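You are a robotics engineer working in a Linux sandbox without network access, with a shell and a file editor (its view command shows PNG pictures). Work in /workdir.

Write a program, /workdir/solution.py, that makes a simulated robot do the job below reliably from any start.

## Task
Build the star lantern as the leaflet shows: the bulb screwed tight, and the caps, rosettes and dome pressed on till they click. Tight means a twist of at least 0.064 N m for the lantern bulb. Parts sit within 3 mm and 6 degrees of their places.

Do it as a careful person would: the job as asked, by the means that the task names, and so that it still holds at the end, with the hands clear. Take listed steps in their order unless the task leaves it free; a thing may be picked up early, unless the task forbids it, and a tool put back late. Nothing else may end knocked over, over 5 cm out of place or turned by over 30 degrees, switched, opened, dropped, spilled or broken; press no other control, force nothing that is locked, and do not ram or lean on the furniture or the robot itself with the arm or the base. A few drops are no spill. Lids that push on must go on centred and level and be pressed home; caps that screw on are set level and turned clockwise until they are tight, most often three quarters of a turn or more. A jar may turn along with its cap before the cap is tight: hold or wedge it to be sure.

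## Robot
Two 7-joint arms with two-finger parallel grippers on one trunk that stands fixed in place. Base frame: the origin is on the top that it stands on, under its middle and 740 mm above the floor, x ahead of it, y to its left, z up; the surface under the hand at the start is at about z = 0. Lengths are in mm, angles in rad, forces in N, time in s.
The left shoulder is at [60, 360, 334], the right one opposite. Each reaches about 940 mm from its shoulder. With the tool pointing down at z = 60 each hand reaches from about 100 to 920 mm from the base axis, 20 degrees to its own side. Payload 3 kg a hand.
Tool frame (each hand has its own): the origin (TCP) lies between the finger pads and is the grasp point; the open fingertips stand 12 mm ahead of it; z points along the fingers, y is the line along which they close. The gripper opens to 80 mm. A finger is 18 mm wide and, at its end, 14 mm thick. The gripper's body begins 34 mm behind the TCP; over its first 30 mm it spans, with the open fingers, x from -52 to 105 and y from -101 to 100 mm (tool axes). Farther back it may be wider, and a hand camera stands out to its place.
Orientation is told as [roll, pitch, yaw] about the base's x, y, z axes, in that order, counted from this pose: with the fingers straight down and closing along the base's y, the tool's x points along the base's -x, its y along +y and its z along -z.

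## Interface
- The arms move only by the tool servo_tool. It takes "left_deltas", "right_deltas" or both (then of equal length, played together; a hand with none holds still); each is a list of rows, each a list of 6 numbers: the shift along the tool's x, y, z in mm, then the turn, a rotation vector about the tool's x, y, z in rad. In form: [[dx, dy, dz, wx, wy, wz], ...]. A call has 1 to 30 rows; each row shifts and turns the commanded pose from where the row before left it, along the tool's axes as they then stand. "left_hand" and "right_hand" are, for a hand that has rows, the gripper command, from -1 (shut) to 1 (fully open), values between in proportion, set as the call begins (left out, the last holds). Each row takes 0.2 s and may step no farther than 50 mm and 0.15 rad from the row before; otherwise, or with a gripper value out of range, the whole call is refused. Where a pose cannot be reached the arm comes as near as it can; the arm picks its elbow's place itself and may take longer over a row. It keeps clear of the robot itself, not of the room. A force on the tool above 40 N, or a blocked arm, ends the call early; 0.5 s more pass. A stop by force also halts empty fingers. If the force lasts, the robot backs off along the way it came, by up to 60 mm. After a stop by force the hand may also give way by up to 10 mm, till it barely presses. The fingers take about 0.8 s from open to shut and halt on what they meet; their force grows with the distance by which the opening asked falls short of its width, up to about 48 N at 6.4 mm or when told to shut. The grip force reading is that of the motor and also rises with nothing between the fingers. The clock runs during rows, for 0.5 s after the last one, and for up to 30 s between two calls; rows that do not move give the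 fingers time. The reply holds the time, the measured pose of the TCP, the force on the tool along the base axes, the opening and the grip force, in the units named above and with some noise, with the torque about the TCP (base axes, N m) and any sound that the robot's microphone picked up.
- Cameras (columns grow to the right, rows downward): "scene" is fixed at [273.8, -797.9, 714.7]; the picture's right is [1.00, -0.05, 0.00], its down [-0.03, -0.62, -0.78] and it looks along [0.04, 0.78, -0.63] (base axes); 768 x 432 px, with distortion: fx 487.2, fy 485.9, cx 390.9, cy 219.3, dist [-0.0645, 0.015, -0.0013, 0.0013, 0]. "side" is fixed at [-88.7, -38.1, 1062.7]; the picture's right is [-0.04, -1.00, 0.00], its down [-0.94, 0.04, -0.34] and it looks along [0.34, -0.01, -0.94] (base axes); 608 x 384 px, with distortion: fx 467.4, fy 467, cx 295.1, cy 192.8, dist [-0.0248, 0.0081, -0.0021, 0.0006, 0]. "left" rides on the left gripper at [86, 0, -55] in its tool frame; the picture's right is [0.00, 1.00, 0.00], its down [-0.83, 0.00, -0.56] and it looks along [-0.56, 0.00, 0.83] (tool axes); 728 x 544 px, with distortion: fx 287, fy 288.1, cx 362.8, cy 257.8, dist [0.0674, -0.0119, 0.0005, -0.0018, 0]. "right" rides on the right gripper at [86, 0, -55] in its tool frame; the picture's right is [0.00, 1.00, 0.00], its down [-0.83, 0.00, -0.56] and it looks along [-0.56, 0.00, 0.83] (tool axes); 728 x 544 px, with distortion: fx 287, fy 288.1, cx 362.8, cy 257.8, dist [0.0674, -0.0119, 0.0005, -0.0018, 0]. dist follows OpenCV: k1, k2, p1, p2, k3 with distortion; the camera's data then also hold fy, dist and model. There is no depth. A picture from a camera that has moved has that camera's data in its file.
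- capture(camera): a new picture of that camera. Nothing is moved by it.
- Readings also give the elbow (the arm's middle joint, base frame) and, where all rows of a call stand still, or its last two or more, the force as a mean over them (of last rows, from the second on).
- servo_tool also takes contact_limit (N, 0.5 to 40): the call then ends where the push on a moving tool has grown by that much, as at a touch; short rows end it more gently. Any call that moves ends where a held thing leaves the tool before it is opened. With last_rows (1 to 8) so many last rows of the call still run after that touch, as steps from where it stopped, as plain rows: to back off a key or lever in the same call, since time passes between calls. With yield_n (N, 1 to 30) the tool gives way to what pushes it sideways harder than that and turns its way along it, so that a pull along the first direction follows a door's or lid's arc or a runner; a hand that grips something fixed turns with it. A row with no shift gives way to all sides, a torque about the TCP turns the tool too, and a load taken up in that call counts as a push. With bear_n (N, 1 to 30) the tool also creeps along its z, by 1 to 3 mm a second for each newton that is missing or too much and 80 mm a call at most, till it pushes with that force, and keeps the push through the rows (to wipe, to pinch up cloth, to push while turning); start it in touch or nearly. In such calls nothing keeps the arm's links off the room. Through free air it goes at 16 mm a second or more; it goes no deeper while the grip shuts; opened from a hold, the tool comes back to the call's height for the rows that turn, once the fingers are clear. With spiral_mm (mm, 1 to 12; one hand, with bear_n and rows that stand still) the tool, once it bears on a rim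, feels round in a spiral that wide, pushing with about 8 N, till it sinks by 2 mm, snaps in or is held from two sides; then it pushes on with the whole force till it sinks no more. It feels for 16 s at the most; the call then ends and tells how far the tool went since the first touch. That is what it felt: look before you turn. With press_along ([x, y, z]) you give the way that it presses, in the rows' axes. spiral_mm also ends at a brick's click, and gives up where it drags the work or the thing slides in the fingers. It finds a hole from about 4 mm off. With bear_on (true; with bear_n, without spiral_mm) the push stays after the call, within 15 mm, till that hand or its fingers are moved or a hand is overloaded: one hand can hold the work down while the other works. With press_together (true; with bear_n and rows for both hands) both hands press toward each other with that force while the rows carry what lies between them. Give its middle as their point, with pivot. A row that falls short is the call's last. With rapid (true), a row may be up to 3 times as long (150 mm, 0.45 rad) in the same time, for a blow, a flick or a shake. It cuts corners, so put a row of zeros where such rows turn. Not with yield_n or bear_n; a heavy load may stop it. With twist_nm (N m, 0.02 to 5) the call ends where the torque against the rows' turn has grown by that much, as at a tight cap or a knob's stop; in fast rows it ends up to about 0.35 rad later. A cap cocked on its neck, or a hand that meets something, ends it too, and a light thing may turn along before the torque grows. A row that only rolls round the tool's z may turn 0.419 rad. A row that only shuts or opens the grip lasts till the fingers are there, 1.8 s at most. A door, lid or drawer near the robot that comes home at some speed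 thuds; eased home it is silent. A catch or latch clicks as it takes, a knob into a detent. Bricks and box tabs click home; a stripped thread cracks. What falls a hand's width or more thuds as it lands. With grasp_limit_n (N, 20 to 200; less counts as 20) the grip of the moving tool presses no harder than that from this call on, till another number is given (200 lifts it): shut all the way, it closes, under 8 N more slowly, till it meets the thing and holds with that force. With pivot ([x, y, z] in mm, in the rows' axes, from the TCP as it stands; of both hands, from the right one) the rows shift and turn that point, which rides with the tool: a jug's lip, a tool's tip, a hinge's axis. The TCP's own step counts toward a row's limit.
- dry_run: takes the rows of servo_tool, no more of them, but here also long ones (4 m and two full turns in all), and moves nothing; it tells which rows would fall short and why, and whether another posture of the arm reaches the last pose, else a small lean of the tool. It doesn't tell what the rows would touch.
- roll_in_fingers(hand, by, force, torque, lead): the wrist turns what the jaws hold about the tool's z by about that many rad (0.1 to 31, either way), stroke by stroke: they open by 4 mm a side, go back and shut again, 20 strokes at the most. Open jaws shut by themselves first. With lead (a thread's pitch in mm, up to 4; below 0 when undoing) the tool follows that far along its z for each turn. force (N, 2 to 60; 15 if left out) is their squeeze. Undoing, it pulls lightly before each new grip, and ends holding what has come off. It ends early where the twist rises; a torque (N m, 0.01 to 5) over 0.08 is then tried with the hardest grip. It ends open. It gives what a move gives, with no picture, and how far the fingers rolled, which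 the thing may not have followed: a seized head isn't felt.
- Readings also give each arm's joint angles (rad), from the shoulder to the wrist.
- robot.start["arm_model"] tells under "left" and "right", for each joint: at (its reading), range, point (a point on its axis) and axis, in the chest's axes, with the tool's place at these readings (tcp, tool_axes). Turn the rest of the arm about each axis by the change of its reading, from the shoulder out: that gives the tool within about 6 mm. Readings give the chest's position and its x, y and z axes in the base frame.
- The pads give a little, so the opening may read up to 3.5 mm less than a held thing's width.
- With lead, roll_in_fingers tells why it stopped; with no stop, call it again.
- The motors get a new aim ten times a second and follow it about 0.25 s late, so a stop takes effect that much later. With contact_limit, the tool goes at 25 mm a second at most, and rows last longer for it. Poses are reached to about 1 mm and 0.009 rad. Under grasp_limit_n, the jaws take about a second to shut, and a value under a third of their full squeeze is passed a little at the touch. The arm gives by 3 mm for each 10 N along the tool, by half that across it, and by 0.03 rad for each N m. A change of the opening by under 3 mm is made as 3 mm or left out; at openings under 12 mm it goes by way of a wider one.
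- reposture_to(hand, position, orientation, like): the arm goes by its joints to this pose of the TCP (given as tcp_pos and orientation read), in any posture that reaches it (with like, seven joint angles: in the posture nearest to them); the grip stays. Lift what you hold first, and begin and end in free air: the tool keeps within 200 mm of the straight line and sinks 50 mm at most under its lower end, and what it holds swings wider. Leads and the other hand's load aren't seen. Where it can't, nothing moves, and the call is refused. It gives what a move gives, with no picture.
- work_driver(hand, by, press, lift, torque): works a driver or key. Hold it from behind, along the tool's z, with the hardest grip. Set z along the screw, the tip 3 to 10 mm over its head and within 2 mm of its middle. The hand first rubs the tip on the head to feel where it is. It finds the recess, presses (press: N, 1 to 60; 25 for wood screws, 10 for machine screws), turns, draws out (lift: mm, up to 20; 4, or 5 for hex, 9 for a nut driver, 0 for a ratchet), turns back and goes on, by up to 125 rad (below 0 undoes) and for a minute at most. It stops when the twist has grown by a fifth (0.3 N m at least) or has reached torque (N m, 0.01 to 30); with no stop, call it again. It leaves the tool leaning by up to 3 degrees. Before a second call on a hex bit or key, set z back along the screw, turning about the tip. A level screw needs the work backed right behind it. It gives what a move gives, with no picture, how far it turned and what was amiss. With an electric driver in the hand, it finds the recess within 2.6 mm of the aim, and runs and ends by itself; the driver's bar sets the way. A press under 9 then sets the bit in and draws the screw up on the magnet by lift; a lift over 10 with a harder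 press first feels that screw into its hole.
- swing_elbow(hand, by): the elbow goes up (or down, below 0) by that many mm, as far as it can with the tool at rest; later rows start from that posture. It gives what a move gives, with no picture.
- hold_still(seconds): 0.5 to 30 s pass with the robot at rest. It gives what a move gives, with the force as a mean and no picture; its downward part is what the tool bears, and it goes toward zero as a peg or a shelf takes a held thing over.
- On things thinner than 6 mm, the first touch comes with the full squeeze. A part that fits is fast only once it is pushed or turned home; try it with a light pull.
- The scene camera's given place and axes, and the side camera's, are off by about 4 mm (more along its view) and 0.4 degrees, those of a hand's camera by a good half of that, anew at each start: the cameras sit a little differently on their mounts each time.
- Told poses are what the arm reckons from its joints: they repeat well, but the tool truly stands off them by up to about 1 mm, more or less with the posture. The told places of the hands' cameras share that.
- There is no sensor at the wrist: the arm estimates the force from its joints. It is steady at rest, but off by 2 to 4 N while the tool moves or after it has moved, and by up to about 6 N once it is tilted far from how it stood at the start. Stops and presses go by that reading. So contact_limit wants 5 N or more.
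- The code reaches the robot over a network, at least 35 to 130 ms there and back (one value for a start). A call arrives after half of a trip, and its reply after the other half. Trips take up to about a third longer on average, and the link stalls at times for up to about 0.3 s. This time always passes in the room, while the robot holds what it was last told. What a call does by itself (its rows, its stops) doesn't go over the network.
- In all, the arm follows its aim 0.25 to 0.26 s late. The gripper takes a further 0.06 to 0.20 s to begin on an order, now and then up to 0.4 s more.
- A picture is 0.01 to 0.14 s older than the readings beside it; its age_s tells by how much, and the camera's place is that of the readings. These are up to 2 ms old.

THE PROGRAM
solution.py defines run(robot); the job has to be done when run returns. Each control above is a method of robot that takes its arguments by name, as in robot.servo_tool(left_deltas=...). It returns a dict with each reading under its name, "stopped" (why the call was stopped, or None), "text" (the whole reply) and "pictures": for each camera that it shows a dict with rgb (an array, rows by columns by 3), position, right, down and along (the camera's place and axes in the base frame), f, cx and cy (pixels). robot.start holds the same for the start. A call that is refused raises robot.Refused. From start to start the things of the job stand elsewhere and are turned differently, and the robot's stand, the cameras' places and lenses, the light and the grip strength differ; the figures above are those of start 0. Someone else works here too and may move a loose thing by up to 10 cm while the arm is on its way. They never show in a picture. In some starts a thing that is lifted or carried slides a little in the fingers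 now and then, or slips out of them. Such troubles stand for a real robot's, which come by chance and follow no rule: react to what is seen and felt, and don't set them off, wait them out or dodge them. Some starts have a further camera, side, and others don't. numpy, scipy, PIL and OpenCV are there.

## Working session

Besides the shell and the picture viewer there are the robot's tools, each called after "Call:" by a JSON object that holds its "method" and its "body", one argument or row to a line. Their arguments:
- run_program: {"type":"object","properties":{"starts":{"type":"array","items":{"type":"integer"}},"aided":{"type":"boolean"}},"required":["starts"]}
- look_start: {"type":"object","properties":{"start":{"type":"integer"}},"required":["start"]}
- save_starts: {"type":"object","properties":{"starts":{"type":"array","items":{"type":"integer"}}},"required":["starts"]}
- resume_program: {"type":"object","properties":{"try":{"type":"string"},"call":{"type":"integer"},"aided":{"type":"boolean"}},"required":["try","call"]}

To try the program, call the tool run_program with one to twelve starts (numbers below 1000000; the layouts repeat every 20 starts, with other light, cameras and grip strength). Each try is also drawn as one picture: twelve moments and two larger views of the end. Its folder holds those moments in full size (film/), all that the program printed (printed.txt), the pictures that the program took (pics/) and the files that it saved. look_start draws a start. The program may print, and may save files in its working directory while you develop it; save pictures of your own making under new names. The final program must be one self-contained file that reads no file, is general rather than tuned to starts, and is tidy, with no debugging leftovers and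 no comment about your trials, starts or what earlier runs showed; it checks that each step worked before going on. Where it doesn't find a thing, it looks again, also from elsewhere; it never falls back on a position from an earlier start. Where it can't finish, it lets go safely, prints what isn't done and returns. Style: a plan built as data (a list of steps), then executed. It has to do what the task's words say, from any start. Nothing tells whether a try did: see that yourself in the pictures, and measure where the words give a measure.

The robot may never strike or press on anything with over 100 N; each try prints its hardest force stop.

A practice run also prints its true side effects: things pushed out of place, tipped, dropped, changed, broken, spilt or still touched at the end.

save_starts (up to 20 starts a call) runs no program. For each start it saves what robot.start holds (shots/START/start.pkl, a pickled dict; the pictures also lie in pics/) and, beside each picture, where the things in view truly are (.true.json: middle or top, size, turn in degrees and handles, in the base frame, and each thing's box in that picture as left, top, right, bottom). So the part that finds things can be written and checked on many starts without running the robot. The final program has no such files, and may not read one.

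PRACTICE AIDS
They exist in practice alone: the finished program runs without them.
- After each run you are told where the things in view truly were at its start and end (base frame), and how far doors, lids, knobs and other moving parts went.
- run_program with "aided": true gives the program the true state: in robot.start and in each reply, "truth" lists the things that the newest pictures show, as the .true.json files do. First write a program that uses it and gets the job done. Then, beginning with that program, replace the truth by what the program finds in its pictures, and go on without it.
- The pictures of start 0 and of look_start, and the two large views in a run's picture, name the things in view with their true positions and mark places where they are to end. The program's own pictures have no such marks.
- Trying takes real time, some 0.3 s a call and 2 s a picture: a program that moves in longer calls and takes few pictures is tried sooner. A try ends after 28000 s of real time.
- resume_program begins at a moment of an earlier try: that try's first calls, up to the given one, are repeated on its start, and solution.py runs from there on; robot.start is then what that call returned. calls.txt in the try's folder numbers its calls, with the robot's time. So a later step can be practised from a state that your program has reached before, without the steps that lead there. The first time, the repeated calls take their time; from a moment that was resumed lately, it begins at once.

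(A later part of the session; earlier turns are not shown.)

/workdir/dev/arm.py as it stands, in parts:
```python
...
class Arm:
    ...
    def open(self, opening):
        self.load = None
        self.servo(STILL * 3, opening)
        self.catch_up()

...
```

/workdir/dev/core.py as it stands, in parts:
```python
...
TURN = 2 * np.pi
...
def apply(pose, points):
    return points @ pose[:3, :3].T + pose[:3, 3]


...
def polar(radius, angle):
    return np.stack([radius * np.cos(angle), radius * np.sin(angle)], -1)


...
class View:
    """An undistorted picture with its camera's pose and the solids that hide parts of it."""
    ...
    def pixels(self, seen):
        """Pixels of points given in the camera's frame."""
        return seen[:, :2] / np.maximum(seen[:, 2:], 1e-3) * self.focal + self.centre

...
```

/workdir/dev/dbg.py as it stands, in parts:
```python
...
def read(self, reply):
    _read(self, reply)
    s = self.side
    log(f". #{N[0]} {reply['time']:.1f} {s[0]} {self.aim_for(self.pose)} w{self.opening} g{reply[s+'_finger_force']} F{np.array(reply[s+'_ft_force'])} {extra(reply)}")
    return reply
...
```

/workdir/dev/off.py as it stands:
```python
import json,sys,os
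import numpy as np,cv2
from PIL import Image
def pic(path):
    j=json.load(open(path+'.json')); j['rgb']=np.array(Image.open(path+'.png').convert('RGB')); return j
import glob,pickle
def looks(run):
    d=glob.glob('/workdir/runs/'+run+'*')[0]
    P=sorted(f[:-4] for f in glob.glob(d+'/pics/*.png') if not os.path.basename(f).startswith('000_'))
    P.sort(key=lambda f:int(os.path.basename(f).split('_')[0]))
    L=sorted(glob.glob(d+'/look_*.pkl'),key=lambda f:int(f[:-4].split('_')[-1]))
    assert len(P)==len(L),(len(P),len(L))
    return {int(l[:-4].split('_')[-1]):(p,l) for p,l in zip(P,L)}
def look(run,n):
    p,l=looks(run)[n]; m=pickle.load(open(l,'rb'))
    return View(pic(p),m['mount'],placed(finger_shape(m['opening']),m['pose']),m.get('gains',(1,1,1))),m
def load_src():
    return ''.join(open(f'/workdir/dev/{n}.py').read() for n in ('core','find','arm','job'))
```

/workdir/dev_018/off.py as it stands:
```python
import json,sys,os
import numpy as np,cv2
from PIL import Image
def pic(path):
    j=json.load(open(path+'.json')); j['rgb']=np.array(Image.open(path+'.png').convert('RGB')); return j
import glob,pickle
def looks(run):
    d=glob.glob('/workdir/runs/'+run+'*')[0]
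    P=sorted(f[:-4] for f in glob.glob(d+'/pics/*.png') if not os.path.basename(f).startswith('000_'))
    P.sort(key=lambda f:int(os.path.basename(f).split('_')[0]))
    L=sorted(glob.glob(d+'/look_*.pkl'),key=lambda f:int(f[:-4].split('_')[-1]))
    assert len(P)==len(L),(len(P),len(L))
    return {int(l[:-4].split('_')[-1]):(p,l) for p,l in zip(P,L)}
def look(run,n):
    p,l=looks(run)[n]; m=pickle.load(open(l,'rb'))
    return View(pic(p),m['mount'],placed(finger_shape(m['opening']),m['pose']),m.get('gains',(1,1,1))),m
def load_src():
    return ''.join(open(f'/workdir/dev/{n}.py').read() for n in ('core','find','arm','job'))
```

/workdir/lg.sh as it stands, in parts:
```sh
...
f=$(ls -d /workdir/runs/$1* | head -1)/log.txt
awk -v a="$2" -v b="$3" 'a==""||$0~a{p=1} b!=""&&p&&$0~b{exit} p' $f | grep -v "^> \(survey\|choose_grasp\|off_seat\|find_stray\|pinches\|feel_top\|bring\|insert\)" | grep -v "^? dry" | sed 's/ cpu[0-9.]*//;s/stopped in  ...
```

```bash
cd /workdir; awk '/carry_out rosette 3/{s=1} s' runs/027_start130/log.txt | grep -v "fit_frame\|COVER\|look_again" | cut -c1-260 | head -50; echo; awk '/carry_out rosette 3/{s=1} s' runs/027_start140/log.txt | grep -E "^\? dry" | sed 's/row [0-9]*/row N/g; s/[0-9.]* mm and [0-9.]* rad//' | cut -c1-120| sort | uniq -c | sort -rn | head
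```

```text
> carry_out rosette 3
> survey
. #422 732.6 r [419.8 -279.9 299.7 0. 0.6] w79.9 g0.1 F[-0.3 2.9 -1.9] 
< survey dom(409,67) ros(336,-245) ros(336,-315) ros(340,-385) cpu0.7
> choose_grasp rosette rosette 3
< choose_grasp [335.81 -244.85 24.5 0.97 -0.] cpu0.3
> pick rosette
. #429 737.3 r [364.2 -203.4 105.3 0.97 0.] w51.0 g0.1 F[0.5 1.1 -2.1] 
. #431 740.0 r [355. -237.5 73.8 0.93 -0.01] w51.0 g0.0 F[-0.3 1.1 -0.6] 
. #432 740.9 r [354.6 -238. 72.9 0.93 -0.01] w51.0 g0.2 F[-0.4 0.7 -0.2] right hand out of reach, approached as far as the arm can: row 1 (row 1: the arm would meet the robot's body; short by 8.0 mm and 0.0 rad)
! SETBACK pick the right hand didn't get where it was sent
. #433 742.4 r [354.6 -238. 72.9 0.93 -0.01] w62.1 g0.1 F[-0.3 0.6 -0.5] 
. #434 743.2 r [354.6 -238. 72.9 0.93 -0.01] w62.1 g0.1 F[-0.3 0.7 -0.4] right hand out of reach, approached as far as the arm can: row 1 (row 1: the arm would meet the robot's body; short by 10.0 mm and 0.0 rad)
. #435 744.4 r [365.2 -204. 104.4 0.92 0.01] w62.1 g0.0 F[-0.5 -0.5 -1.1] 
> find_stray rosette
. #437 746.9 r [409.7 -181.6 169.5 0.47 0.6] w79.9 g0.1 F[-0.9 1. -2.1] 
. #440 752.4 r [356. -237.8 100.7 -1.11 0.] w79.9 g0.1 F[0.4 0.8 -0.8] 
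. #443 758.6 r [356.5 -236.9 100.8 1.89 0.] w79.9 g0.1 F[0.2 0.6 0.2] 
. #446 762.4 r [356.2 -237.3 100.8 0.39 -0.] w79.9 g0.0 F[0.6 0.8 -0.4] 
SEARCH rosette [337.76 -244.83] True true None
< find_stray [336.71 -244.85 14.45] tilt 2 cpu9.6
> survey
. #448 774.0 r [419.9 -280.2 300.1 0. 0.6] w79.9 g0.1 F[-0.1 0.9 -2.6] 
< survey dom(411,68) ros(336,-244) ros(336,-315) ros(340,-385) cpu0.7
> choose_grasp rosette rosette 3
< choose_grasp [336.31 -244.37 24.5 0.91 -0.] cpu0.1
> pick rosette
. #451 777.9 r [367. -204.4 104.9 0.91 -0.] w51.0 g0.0 F[0. 0.4 -2.1] 
. #453 779.8 r [350.4 -239.7 74.3 0.92 -0.] w51.0 g0.1 F[-0.3 0.9 -0.5] 
. #454 782.0 r [337.1 -245.2 42. 0.92 -0.] w51.0 g0.0 F[-0.4 0.6 -1.3] 
. #456 783.2 r [337.1 -245.3 42. 0.93 -0.] w51.0 g0.0 F[-0.7 0.4 -1.] 
. #457 785.3 r [337.5 -245.3 25.1 0.93 -0.] w51.0 g0.1 F[-0.2 -0.3 -1.2] 
. #458 787.5 r [337.5 -245.3 25.1 0.93 -0.] w39.2 g32.8 F[-0.2 -0.3 -1.] 
. #459 788.7 r [337.3 -244.7 42.6 0.92 -0.] w39.2 g32.8 F[-0.2 0.4 -1.8] 
> bring rosette 3
> set_down
. #461 791.3 r [389.8 -130.1 82.2 0.61 -0.] w39.2 g32.6 F[0.5 0.7 -1.9] 
. #462 793.8 r [389.5 -129.9 41. 0.61 -0.] w39.2 g32.9 F[1.1 0.3 -0.2] 
. #463 796.7 r [389.3 -129.9 21. 0.61 -0.] w39.2 g32.4 F[0.7 -0.7 0.] stopped in row 12 (right hand): TOUCH
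. #464 798.1 r [389.2 -129.9 21. 0.61 -0.] w51.3 g0.0 F[1. -1. -0.5] 
. #465 799.3 r [389.3 -129.8 40.8 0.61 -0.] w51.3 g0.0 F[-0.7 0.3 -1.1] 
< bring False cpu0.1
> survey
. #466 802.0 r [420.8 -279.6 299.7 0.01 0.6] w79.9 g0.0 F[-1.1 0.7 -3.2] 
< survey dom(410,68) ros(389,-129) ros(336,-315) ros(340,-385) cpu1.0
> choose_grasp rosette rosette 3
< choose_grasp [388.58 -128.97 20.5 0.67 -0.] cpu0.1
> pick rosette
. #469 806.1 r [428.3 -97.8 105.5 0.67 0.01] w51.0 g0.0 F[-0.5 0.8 -1.2] 
. #471 808.0 r [389.7 -129.3 73.7 0.62 0.] w51.0 g0.1 F[0.4 -0.5 -0.6] 
```

View /workdir/runs/027_start130/film.png

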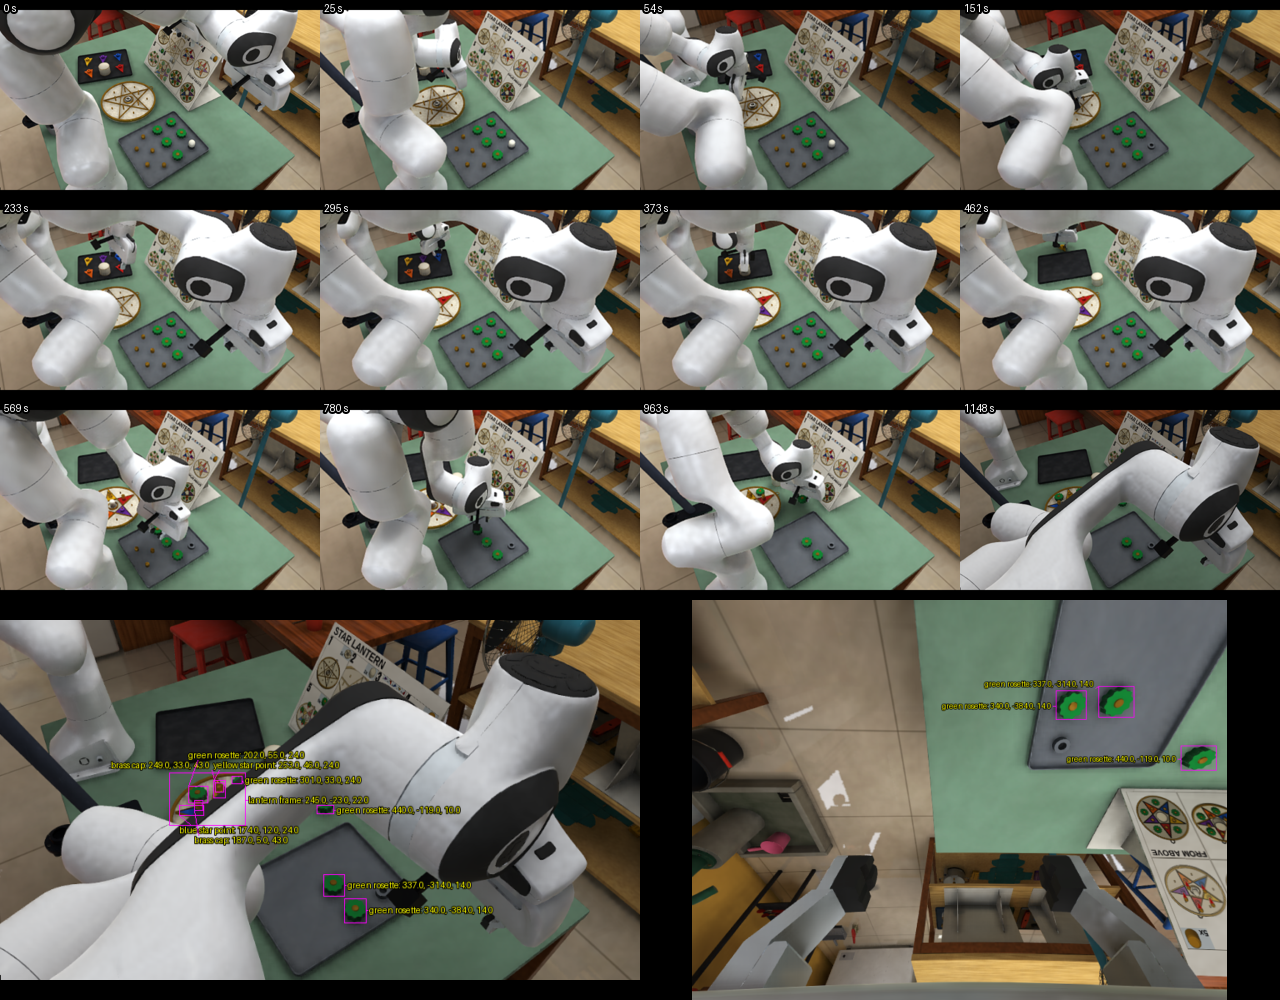

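```bash
cd /workdir && python3 - <<'E'
exec(open('/workdir/dev/off.py').read()); exec(load_src())
ims=[]
for name in ('scene','side'):
    v=View(pic(f'/workdir/start0/pics/000_{name}'),np.eye(4))
    im=v.rgb.astype(np.uint8).copy(); s=2
    im=cv2.resize(im,None,fx=s,fy=s,interpolation=cv2.INTER_CUBIC)
    def draw(P,c):
        px=v.pixels(apply(inv(v.pose),np.array(P,float)))*s+.5
        cv2.polylines(im,[px.astype(np.int32)],False,c,1)
    for r,c in ((50,(255,0,0)),(80,(255,255,0))):
        draw(np.c_[polar(r,np.linspace(0,TURN,40)),np.zeros(40)],c)
    draw([(0,0,0),(0,0,700)],(0,255,255))
    for z in (100,200,300,400,500): draw(np.c_[polar(30,np.linspace(0,TURN,40)),np.full(40,z)],(255,0,255))
    ims.append(im[:768,:700] if name=='scene' else im[:768,300:900])
Image.fromarray(np.hstack(ims)).save('/workdir/tmp/v.png')
E
grep -h "^? dry" runs/0*/log.txt | sed 's/rows\? [0-9, -]*/row N /g; s/[0-9.]* mm and [0-9.]* rad//' | cut -c1-110| sort | uniq -c | sort -rn | head -8
```

```text
    874 ? dry left hand would fall short: row N (row N : the arm would meet the robot's body; short by ; no clear post
    241 ? dry left hand would fall short: row N (row N : joint 4 at its end (1 is at the shoulder); short by ; no clea
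     97 ? dry right hand would fall short: row N (row N : the arm would meet the robot's body; short by ; no clear pos
     30 ? dry left hand would fall short: row N (row N : joint 5 at its end (1 is at the shoulder); short by ; no clea
     20 ? dry right hand would fall short: row N (row N : joint 4 at its end (1 is at the shoulder); short by ; no cle
     16 ? dry right hand would fall short: row N (row N : the arm would meet the other arm; short by ; another posture
     12 ? dry left hand would fall short: row N (row N : joint 2, 4 at its end (1 is at the shoulder); short by ; no c
     11 ? dry right hand would fall short: row N (row N : the arm would meet the other arm; short by ; no clear postur
```

View /workdir/tmp/v.png

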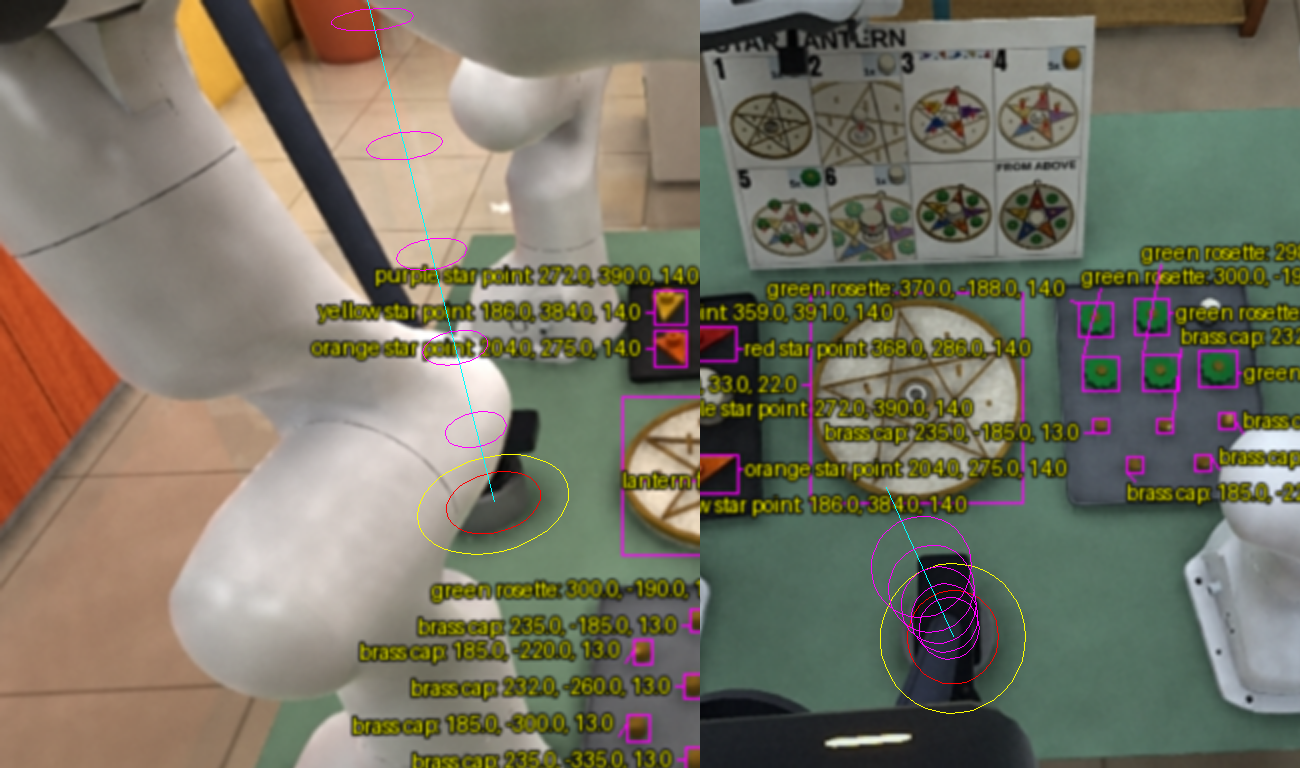

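```bash
cd /workdir; wc -l dev/*.py; cat mk.sh; cat dev/core.py
```

```text
   311 dev/arm.py
    59 dev/ba_frame.py
    66 dev/ba_parts.py
   335 dev/core.py
   317 dev/core_v0.py
    90 dev/dbg.py
     6 dev/ed.py
    80 dev/ef.py
    33 dev/exp1.py
    13 dev/exp1run.py
    47 dev/exp2run.py
   202 dev/find.py
   573 dev/job.py
    18 dev/off.py
     6 dev/rs.py
    23 dev/x3.py
    43 dev/x4.py
     8 dev/x5.py
    53 dev/x6.py
    32 dev/x7.py
     7 dev/x8.py
  2322 total
#!/bin/bash
# mk.sh [final|extra.py]
cd /workdir
if [ "$1" = final ]; then cat dev/core.py dev/find.py dev/arm.py dev/job.py > solution.py; else cat dev/core.py dev/find.py dev/arm.py dev/job.py dev/dbg.py $1 > solution.py; fi
python3 -m py_compile solution.py && wc -l solution.py
"""Builds the star lantern with two arms and their hand cameras.

Lengths are in mm and angles in rad. A pose is a 4 x 4 matrix. An aim is where a
hand is sent: (x, y, z, yaw, lean), lean being a turn about the line along which
the fingers close that lifts the camera's side of the hand.
"""
from collections import namedtuple

import cv2
import numpy as np
from numpy.linalg import inv, norm
from scipy.spatial import ConvexHull
from scipy.spatial.transform import Rotation

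TURN = 2 * np.pi


class Setback(Exception):
    """An attempt went wrong and may be made again."""


# --------------------------------------------------------------------------- geometry

def make_pose(place=(0, 0, 0), turn=(0, 0, 0)):
    pose = np.eye(4)
    pose[:3, :3] = Rotation.from_rotvec(turn).as_matrix()
    pose[:3, 3] = place
    return pose


def upright(x, y, z, yaw=0.0):
    return make_pose((x, y, z), (0, 0, yaw))


def aim_pose(aim):
    return upright(*aim[:4]) @ make_pose(turn=(0, aim[4] + np.pi, 0))


def aim_of(pose, yaw_near):
    yaw = yaw_near + wrap(np.arctan2(-pose[0, 1], pose[1, 1]) - yaw_near)
    return np.r_[pose[:3, 3], yaw, np.arctan2(pose[2, 0], -pose[2, 2])]


def raised(aim, by):
    return aim + (0, 0, by, 0, 0)


def line(start, goal, stride=40, swing=.13):
    """Aims in even steps from behind start up to goal."""
    count = int(max(norm(goal[:3] - start[:3]) / stride, norm(goal[3:] - start[3:]) / swing)) + 1
    return list(np.linspace(start, goal, count + 1)[1:])


def apply(pose, points):
    return points @ pose[:3, :3].T + pose[:3, 3]


def yaw_of(pose):
    return np.arctan2(pose[1, 0], pose[0, 0])


def wrap(angle, period=TURN):
    return (angle + period / 2) % period - period / 2


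def polar(radius, angle):
    return np.stack([radius * np.cos(angle), radius * np.sin(angle)], -1)


def lathe(profile, at=(0, 0), sides=24):
    angles = np.arange(sides) * TURN / sides
    return np.vstack([np.c_[polar(r, angles) + at, np.full(sides, z)] for r, z in profile])


def prism(corners, bottom, top):
    return np.array([[x, y, z] for z in (bottom, top) for x, y in corners], float)


def block(xs, ys, zs):
    return prism([(x, y) for x in xs for y in ys], *zs)


def hoop(section, pieces):
    return [np.array([[*polar(r, TURN * (k + end) / pieces), z] for r, z in section for end in (0, 1)])
            for k in range(pieces)]


# --------------------------------------------------------------------------- shapes
# A shape is a list of convex solids, each (corner points, paint). Those of a part go from its foot up.

BARE, FLOOR, BRASS, WHITE, GREEN, RED, ORANGE, YELLOW, BLUE, PURPLE, HOLE, TABLE, TRAY, UNSEEN = range(14)

# Weights of red, green and blue under which a paint stands out from what lies around it.
PAINT_KEYS = {BRASS: (1, 0, -1), WHITE: (2, -2, 0), GREEN: (-1, 1, 0), RED: (1, -.5, -.5),
              ORANGE: (1, 0, -1), YELLOW: (.5, .5, -1), BLUE: (-1, 0, 1), PURPLE: (.3, -1, .7)}

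# Hue (degrees), saturation and value between which a paint is seen.
PAINT_RANGES = {BRASS: ((29, 62), (.48, 1), (.1, 1)), YELLOW: ((31, 62), (.55, 1), (.15, 1)),
                RED: ((-20, 10), (.5, 1), (.08, 1)), ORANGE: ((11, 30), (.6, 1), (.12, 1)),
                GREEN: ((105, 165), (.52, 1), (.05, 1)), BLUE: ((205, 243), (.5, 1), (.1, 1)),
                PURPLE: ((248, 300), (.38, 1), (.1, 1)), TABLE: ((100, 175), (.14, .5), (.12, 1))}

TABLE_TINT = np.array([.77, 1, .84])

TRAY_Z, RIM_Z, FLOOR_Z = 4.0, 14.0, 14.5
STAR_RADIUS, TALL_PEG_RADIUS, SHORT_PEG_RADIUS = 115.5, 57.9, 85.9
LEAFLET_WIDTH = 400
ARM_FEET = [np.array([(0, 200), (135, 200), (135, 850), (0, 850)]) * (1, side) for side in (1, -1)]


def frame_shape():
    """The frame about its middle, with x toward the hanging loop."""
    solids = [(lathe([(120, FLOOR_Z)], sides=40), FLOOR), (lathe([(12, FLOOR_Z), (12, 27)]), UNSEEN)]
    brass = hoop([(118.8, FLOOR_Z), (124.4, 20.7), (125.8, 20), (125.8, 10.7)], 60)
    brass += hoop([(20.1, FLOOR_Z), (20.1, 22.7), (21.3, 22.7), (23.6, 20.4), (23.6, FLOOR_Z)], 24)
    for k in range(5):
        first, last = polar(STAR_RADIUS, k * TURN / 5), polar(STAR_RADIUS, (k + 2) * TURN / 5)
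        across = (first + last) / norm(first + last)
        knots = np.linspace(first, last, 6)
        section = ((1.3, FLOOR_Z), (1.3, 18.4), (.4, 21))
        brass += [np.array([[*(end + side * half * across), z] for end in knots[j:j + 2]
                            for side in (1, -1) for half, z in section]) for j in range(5)]
        for radius, angle, top in ((TALL_PEG_RADIUS, k, 43), (SHORT_PEG_RADIUS, k + .5, 24.9)):
            brass.append(lathe([(2.8, FLOOR_Z), (2.8, top - 2.3), (1.6, top)],
                               polar(radius, angle * TURN / 5), 12))
    return solids + [(points, BRASS) for points in brass]


def hole(z, radius=3.3):
    return lathe([(radius, z)], sides=12), HOLE


def point_shape(paint):
    """A star point about the foot of its hole, with x toward its tip."""
    return [hole(0), (prism([(48.7, 0), (-19.5, 22.8), (-19.5, -22.8)], 0, 6.9), paint),
            (lathe([(10.1, 6.9), (10.1, 20.1)]), paint), hole(20.1)]


def rosette_shape():
    """A rosette about the middle of its foot, with x toward a lobe."""
    lobe = ((0, 0), (17.7, -1), (20, -.28), (20.7, 0), (20, .28), (17.7, 1))
    lobes = [prism([polar(r, (k + share / 2) * TURN / 10) for r, share in lobe], 0, 16) for k in range(10)]
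    return [hole(0), *((points, GREEN) for points in lobes), (lathe([(6.9, 16), (6.4, 18.2)]), BRASS)]


def finger_shape(opening):
    """What the hand hides from its own camera, in the tool frame."""
    solids = [block((-20, 22), (-100, 100), (-70, -35))]
    for side in (1, -1):
        solids.append(block((-10.5, 10.5), side * (opening / 2 + np.array([-1.5, 16])), (-11, 13)))
        solids.append(np.array([(x, side * (opening / 2 + y), z) for x in (-12, 12)
                                for y, z in ((0, -10), (17, 0), (0, -40), (29, -30), (29, -40))]))
    return [(points, UNSEEN) for points in solids]


def placed(shape, pose):
    return [(apply(pose, points), paint) for points, paint in shape]


FRAME = frame_shape()
LOOP = [(points + (132.5, 0, 0), BRASS) for points in hoop([(7.5, 12), (7.5, 14), (10.5, 14), (10.5, 12)], 12)]
POST = [(block((-100, 80), (-55, 55), (0, 1000)), UNSEEN)]
CAP_SHAPE = [hole(0), (lathe([(7.8, 0), (7.8, 12.9), (6.9, 15), (3, 17)]), BRASS)]
BULB_SHAPE = [(lathe([(11.4, 13.4), (12.6, 15.2), (12.6, 30.4), (10, 35.7)]), WHITE)]
DOME_SHAPE = [hole(0, 23.5)] + [(lathe(profile, sides=36), paint) for profile, paint in (
    ([(27.6, 0), (27.6, 1.5)], BRASS), ([(27, 2.5), (27, 45)], WHITE), ([(27.8, 45), (27.8, 46.5)], BRASS),
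    ([(26.4, 46.5), (22.5, 50.4), (15, 52.5), (5, 53.5)], WHITE))]


# --------------------------------------------------------------------------- pictures
# A map shows the table from above with a cell for each mm, and is indexed [y, x].

MAP_CORNER, MAP_SIZE = np.array([0, -850]), (850, 1700)


def cell_of(places):
    cells = np.clip(np.round(places[..., :2] - MAP_CORNER), 0, np.subtract(MAP_SIZE, 1)).astype(int)
    return cells[..., 1], cells[..., 0]


def disc(radius):
    return cv2.getStructuringElement(cv2.MORPH_ELLIPSE, (2 * radius + 1,) * 2)


class View:
    """An undistorted picture with its camera's pose and the solids that hide parts of it."""

    def __init__(self, picture, mount, hidden=(), gains=(1, 1, 1)):
        self.focal = np.array([picture["f"], picture.get("fy", picture["f"])])
        self.centre = np.array([picture["cx"], picture["cy"]])
        height, width = picture["rgb"].shape[:2]
        self.lens = lens = np.eye(3)
        lens[[0, 1], [0, 1]], lens[:2, 2] = self.focal, self.centre
        bend = np.array(picture.get("dist", np.zeros(5)), float)
        cols, rows = cv2.initUndistortRectifyMap(lens, bend, None, lens, (width, height), cv2.CV_32FC1)
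        straight = cv2.remap(picture["rgb"] * np.float32(gains), cols, rows, cv2.INTER_CUBIC)
        self.rgb = cv2.GaussianBlur(straight.clip(0, 255), (0, 0), .7)
        self.valid = (cols > 3) & (cols < width - 4) & (rows > 3) & (rows < height - 4)
        axes = np.transpose([picture["right"], picture["down"], picture["along"]])
        self.told = make_pose(picture["position"], Rotation.from_matrix(axes).as_rotvec())
        self.pose = self.told @ mount
        self.hidden = list(hidden)

    def pixels(self, seen):
        """Pixels of points given in the camera's frame."""
        return seen[:, :2] / np.maximum(seen[:, 2:], 1e-3) * self.focal + self.centre

    def shows(self, paint, shade=False):
        """Where the picture has the colour of a paint. With shade, white that lies in shadow counts too."""
        red, green, blue = cv2.split(self.rgb)
        hue, saturation, value = cv2.split(cv2.cvtColor(self.rgb / 255, cv2.COLOR_RGB2HSV))
        if paint == WHITE:
            lit = (saturation < .33) & (value > .3) & ((red > .96 * green) & (red > .97 * blue) | (red > 215))
            return lit | shade & (saturation < .4) & (value > .08) & (red > .88 * green) & (red > 1.03 * blue)
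        if paint == TRAY:
            return ~self.shows(TABLE) & ((value < .2) | (value < .6) & (saturation < .4) & (blue > red))
        low, high = np.transpose(PAINT_RANGES[paint])
        return cv2.inRange(cv2.merge([(hue + 30) % 360 - 30, saturation, value]), low, high) > 0

    def from_above(self, mask, z):
        """A mask of the picture laid on the map, taking all that it shows to be at height z."""
        plane = (inv(self.pose) @ upright(*MAP_CORNER, z))[:3, [0, 1, 3]]
        flags = cv2.INTER_LINEAR | cv2.WARP_INVERSE_MAP
        return cv2.warpPerspective(mask.astype(np.uint8) * 255, self.lens @ plane, MAP_SIZE, flags=flags) > 127

    def paint(self, solids):
        """Draws solids, the lowest first. Returns the paint at each pixel and each solid's outline."""
        solids = list(solids)
        order = sorted(range(len(solids)), key=lambda k: solids[k][0][:, 2].max())
        solids += self.hidden
        order += range(len(order), len(solids))
        canvas, outlines, to_camera = np.zeros(self.valid.shape, np.uint8), {}, inv(self.pose)
        for k in order:
            seen = apply(to_camera, solids[k][0])
            if seen[:, 2].min() > 10:
                corners = self.pixels(seen)
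                outlines[k] = cv2.convexHull(corners.astype(np.float32), returnPoints=False)[:, 0]
                cv2.fillConvexPoly(canvas, np.round(corners[outlines[k]] * 16).astype(np.int32), solids[k][1], 8, 4)
        canvas[~self.valid] = UNSEEN
        return canvas, outlines


def read_at(image, pixels, method=cv2.INTER_LINEAR, outside=0):
    pixels = pixels.astype(np.float32)
    return cv2.remap(image, pixels[..., 0], pixels[..., 1], method, borderValue=outside)


def outline_samples(view, shape, pose, others, spacing=4):
    """Points of the shape's visible outline: their place on the shape, pixel, outward normal and paint."""
    canvas, outlines = view.paint(placed(shape, pose) + list(others))
    to_camera, rows = inv(view.pose) @ pose, [np.zeros((0, 6))]
    for k, (points, paint) in enumerate(shape):
        if k in outlines and paint in PAINT_KEYS:
            corners = points[np.r_[outlines[k], outlines[k][0]]]
            sides = np.diff(view.pixels(apply(to_camera, corners)), axis=0)
            lengths = norm(sides, axis=1) + 1e-9
            ends = np.r_[0, np.cumsum(lengths)]
            stations = np.arange(spacing / 2, ends[-1], max(spacing, ends[-1] / 400))
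            side = np.searchsorted(ends, stations) - 1
            spots = np.transpose([np.interp(stations, ends, axis) for axis in corners.T])
            normals = sides[side, ::-1] * (1, -1) / lengths[side, None]
            rows.append(np.c_[spots, normals, np.full(len(side), paint)])
    rows = np.vstack(rows)
    spots, normals, paints = rows[:, :3], rows[:, 3:5], rows[:, 5].astype(int)
    pixels = view.pixels(apply(to_camera, spots))
    if len(rows):
        probes = pixels[:, None] + normals[:, None] * np.array([-.8, 1.8, 3])[:, None]
        drawn = read_at(canvas, probes, cv2.INTER_NEAREST, UNSEEN)
        inside, beyond = drawn[:, 0], drawn[:, 1:]
        plain = (beyond == BARE) | (beyond == FLOOR) & (paints != WHITE)[:, None]
        keep = (inside == paints) & (plain | np.isin(beyond, (GREEN, WHITE)) & (paints == BRASS)[:, None]).all(1)
        spots, pixels, normals, paints = spots[keep], pixels[keep], normals[keep], paints[keep]
    return spots, pixels, normals, paints


def edge_offsets(view, pixels, normals, paints, reach):
    """How far outward of each sample its paint ends in the picture (pixels), and where that was found."""
    steps = np.arange(-reach - 1, reach + 1.01, .5)
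    colours = read_at(view.rgb, pixels[:, None] + normals[:, None] * steps[:, None])
    light = colours.sum(2) + 45
    key = (colours * np.array([PAINT_KEYS[paint] for paint in paints])[:, None]).sum(2) / light
    key += (paints == WHITE)[:, None] * np.log(light) / 3
    fall, steps = key[:, :-2] - key[:, 2:], steps[1:-1]
    score = fall.clip(0) * norm(colours[:, :-2] - colours[:, 2:], axis=2)
    peak = np.argmax((score * np.exp(-.5 * (steps / reach) ** 2))[:, 1:-1], 1) + 1
    each = np.arange(len(peak))
    before, at, after = score[each, peak - 1], score[each, peak], score[each, peak + 1]
    found = (at >= before) & (at >= after) & (fall[each, peak] > .012)
    return steps[peak] + .25 * (before - after) / np.minimum(before - 2 * at + after, -1e-9), found


Fit = namedtuple("Fit", "pose mount matched share")


def fit(views, shape, pose, slack, others=(), reaches=(9, 6, 4, 3, 3), mount_slack=np.zeros(6)):
    """Moves a shape until its outline lies on the edges in the pictures.

    slack tells how far the shape may be off along and about its own axes, and mount_slack
    the same for the camera on its hand. Returns the pose, the camera's correction, and the
    number and share of outline samples that lie on an edge.
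    """
    slack = np.maximum(np.r_[slack, mount_slack], 1e-6)
    mount, moved, matched, total = inv(views[0].told) @ views[0].pose, np.zeros(12), 0, 0
    for reach in reaches:
        slopes, misses, total = [np.zeros((0, 12))], [np.zeros(0)], 0
        for view in views:
            spots, pixels, normals, paints = outline_samples(view, shape, pose, others)
            total += len(spots)
            if len(spots):
                offsets, found = edge_offsets(view, pixels, normals, paints, reach)
                to_camera = inv(view.pose) @ pose
                seen, gain = apply(to_camera, spots), normals * view.focal
                pull = np.c_[gain, -(gain * seen[:, :2]).sum(1) / seen[:, 2]] / seen[:, 2:]
                own = pull @ to_camera[:3, :3]
                slopes.append(np.c_[own, np.cross(spots, own), -pull, -np.cross(seen, pull)][found] * slack)
                misses.append(offsets[found])
        slopes, misses, step = np.vstack(slopes), np.concatenate(misses), np.zeros(12)
        for softness in (reach, reach / 2, reach / 4, reach / 4):
            weighted = slopes.T * (.5 / (1 + ((misses - slopes @ step) / softness) ** 2))
            step = np.linalg.solve(weighted @ slopes + np.eye(12), weighted @ misses - moved)
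        matched = int((np.abs(misses - slopes @ step) < 1.5).sum())
        moved, step = moved + step, step * slack
        pose, mount = pose @ make_pose(step[:3], step[3:6]), mount @ make_pose(step[6:9], step[9:])
        for view in views:
            view.pose = view.told @ mount
    return Fit(pose, mount, matched, matched / max(total, 1))


def coverage(view, shape, pose, paint, others=(), shade=False):
    """The share of the shape's visible paint that has its colour in the picture, and its area (pixels)."""
    others = [(points, UNSEEN if other == paint else other) for points, other in others]
    drawn = view.paint(placed(shape, pose) + others)[0] == paint
    return (view.shows(paint, shade) & drawn).sum() / max(drawn.sum(), 1), drawn.sum()
```

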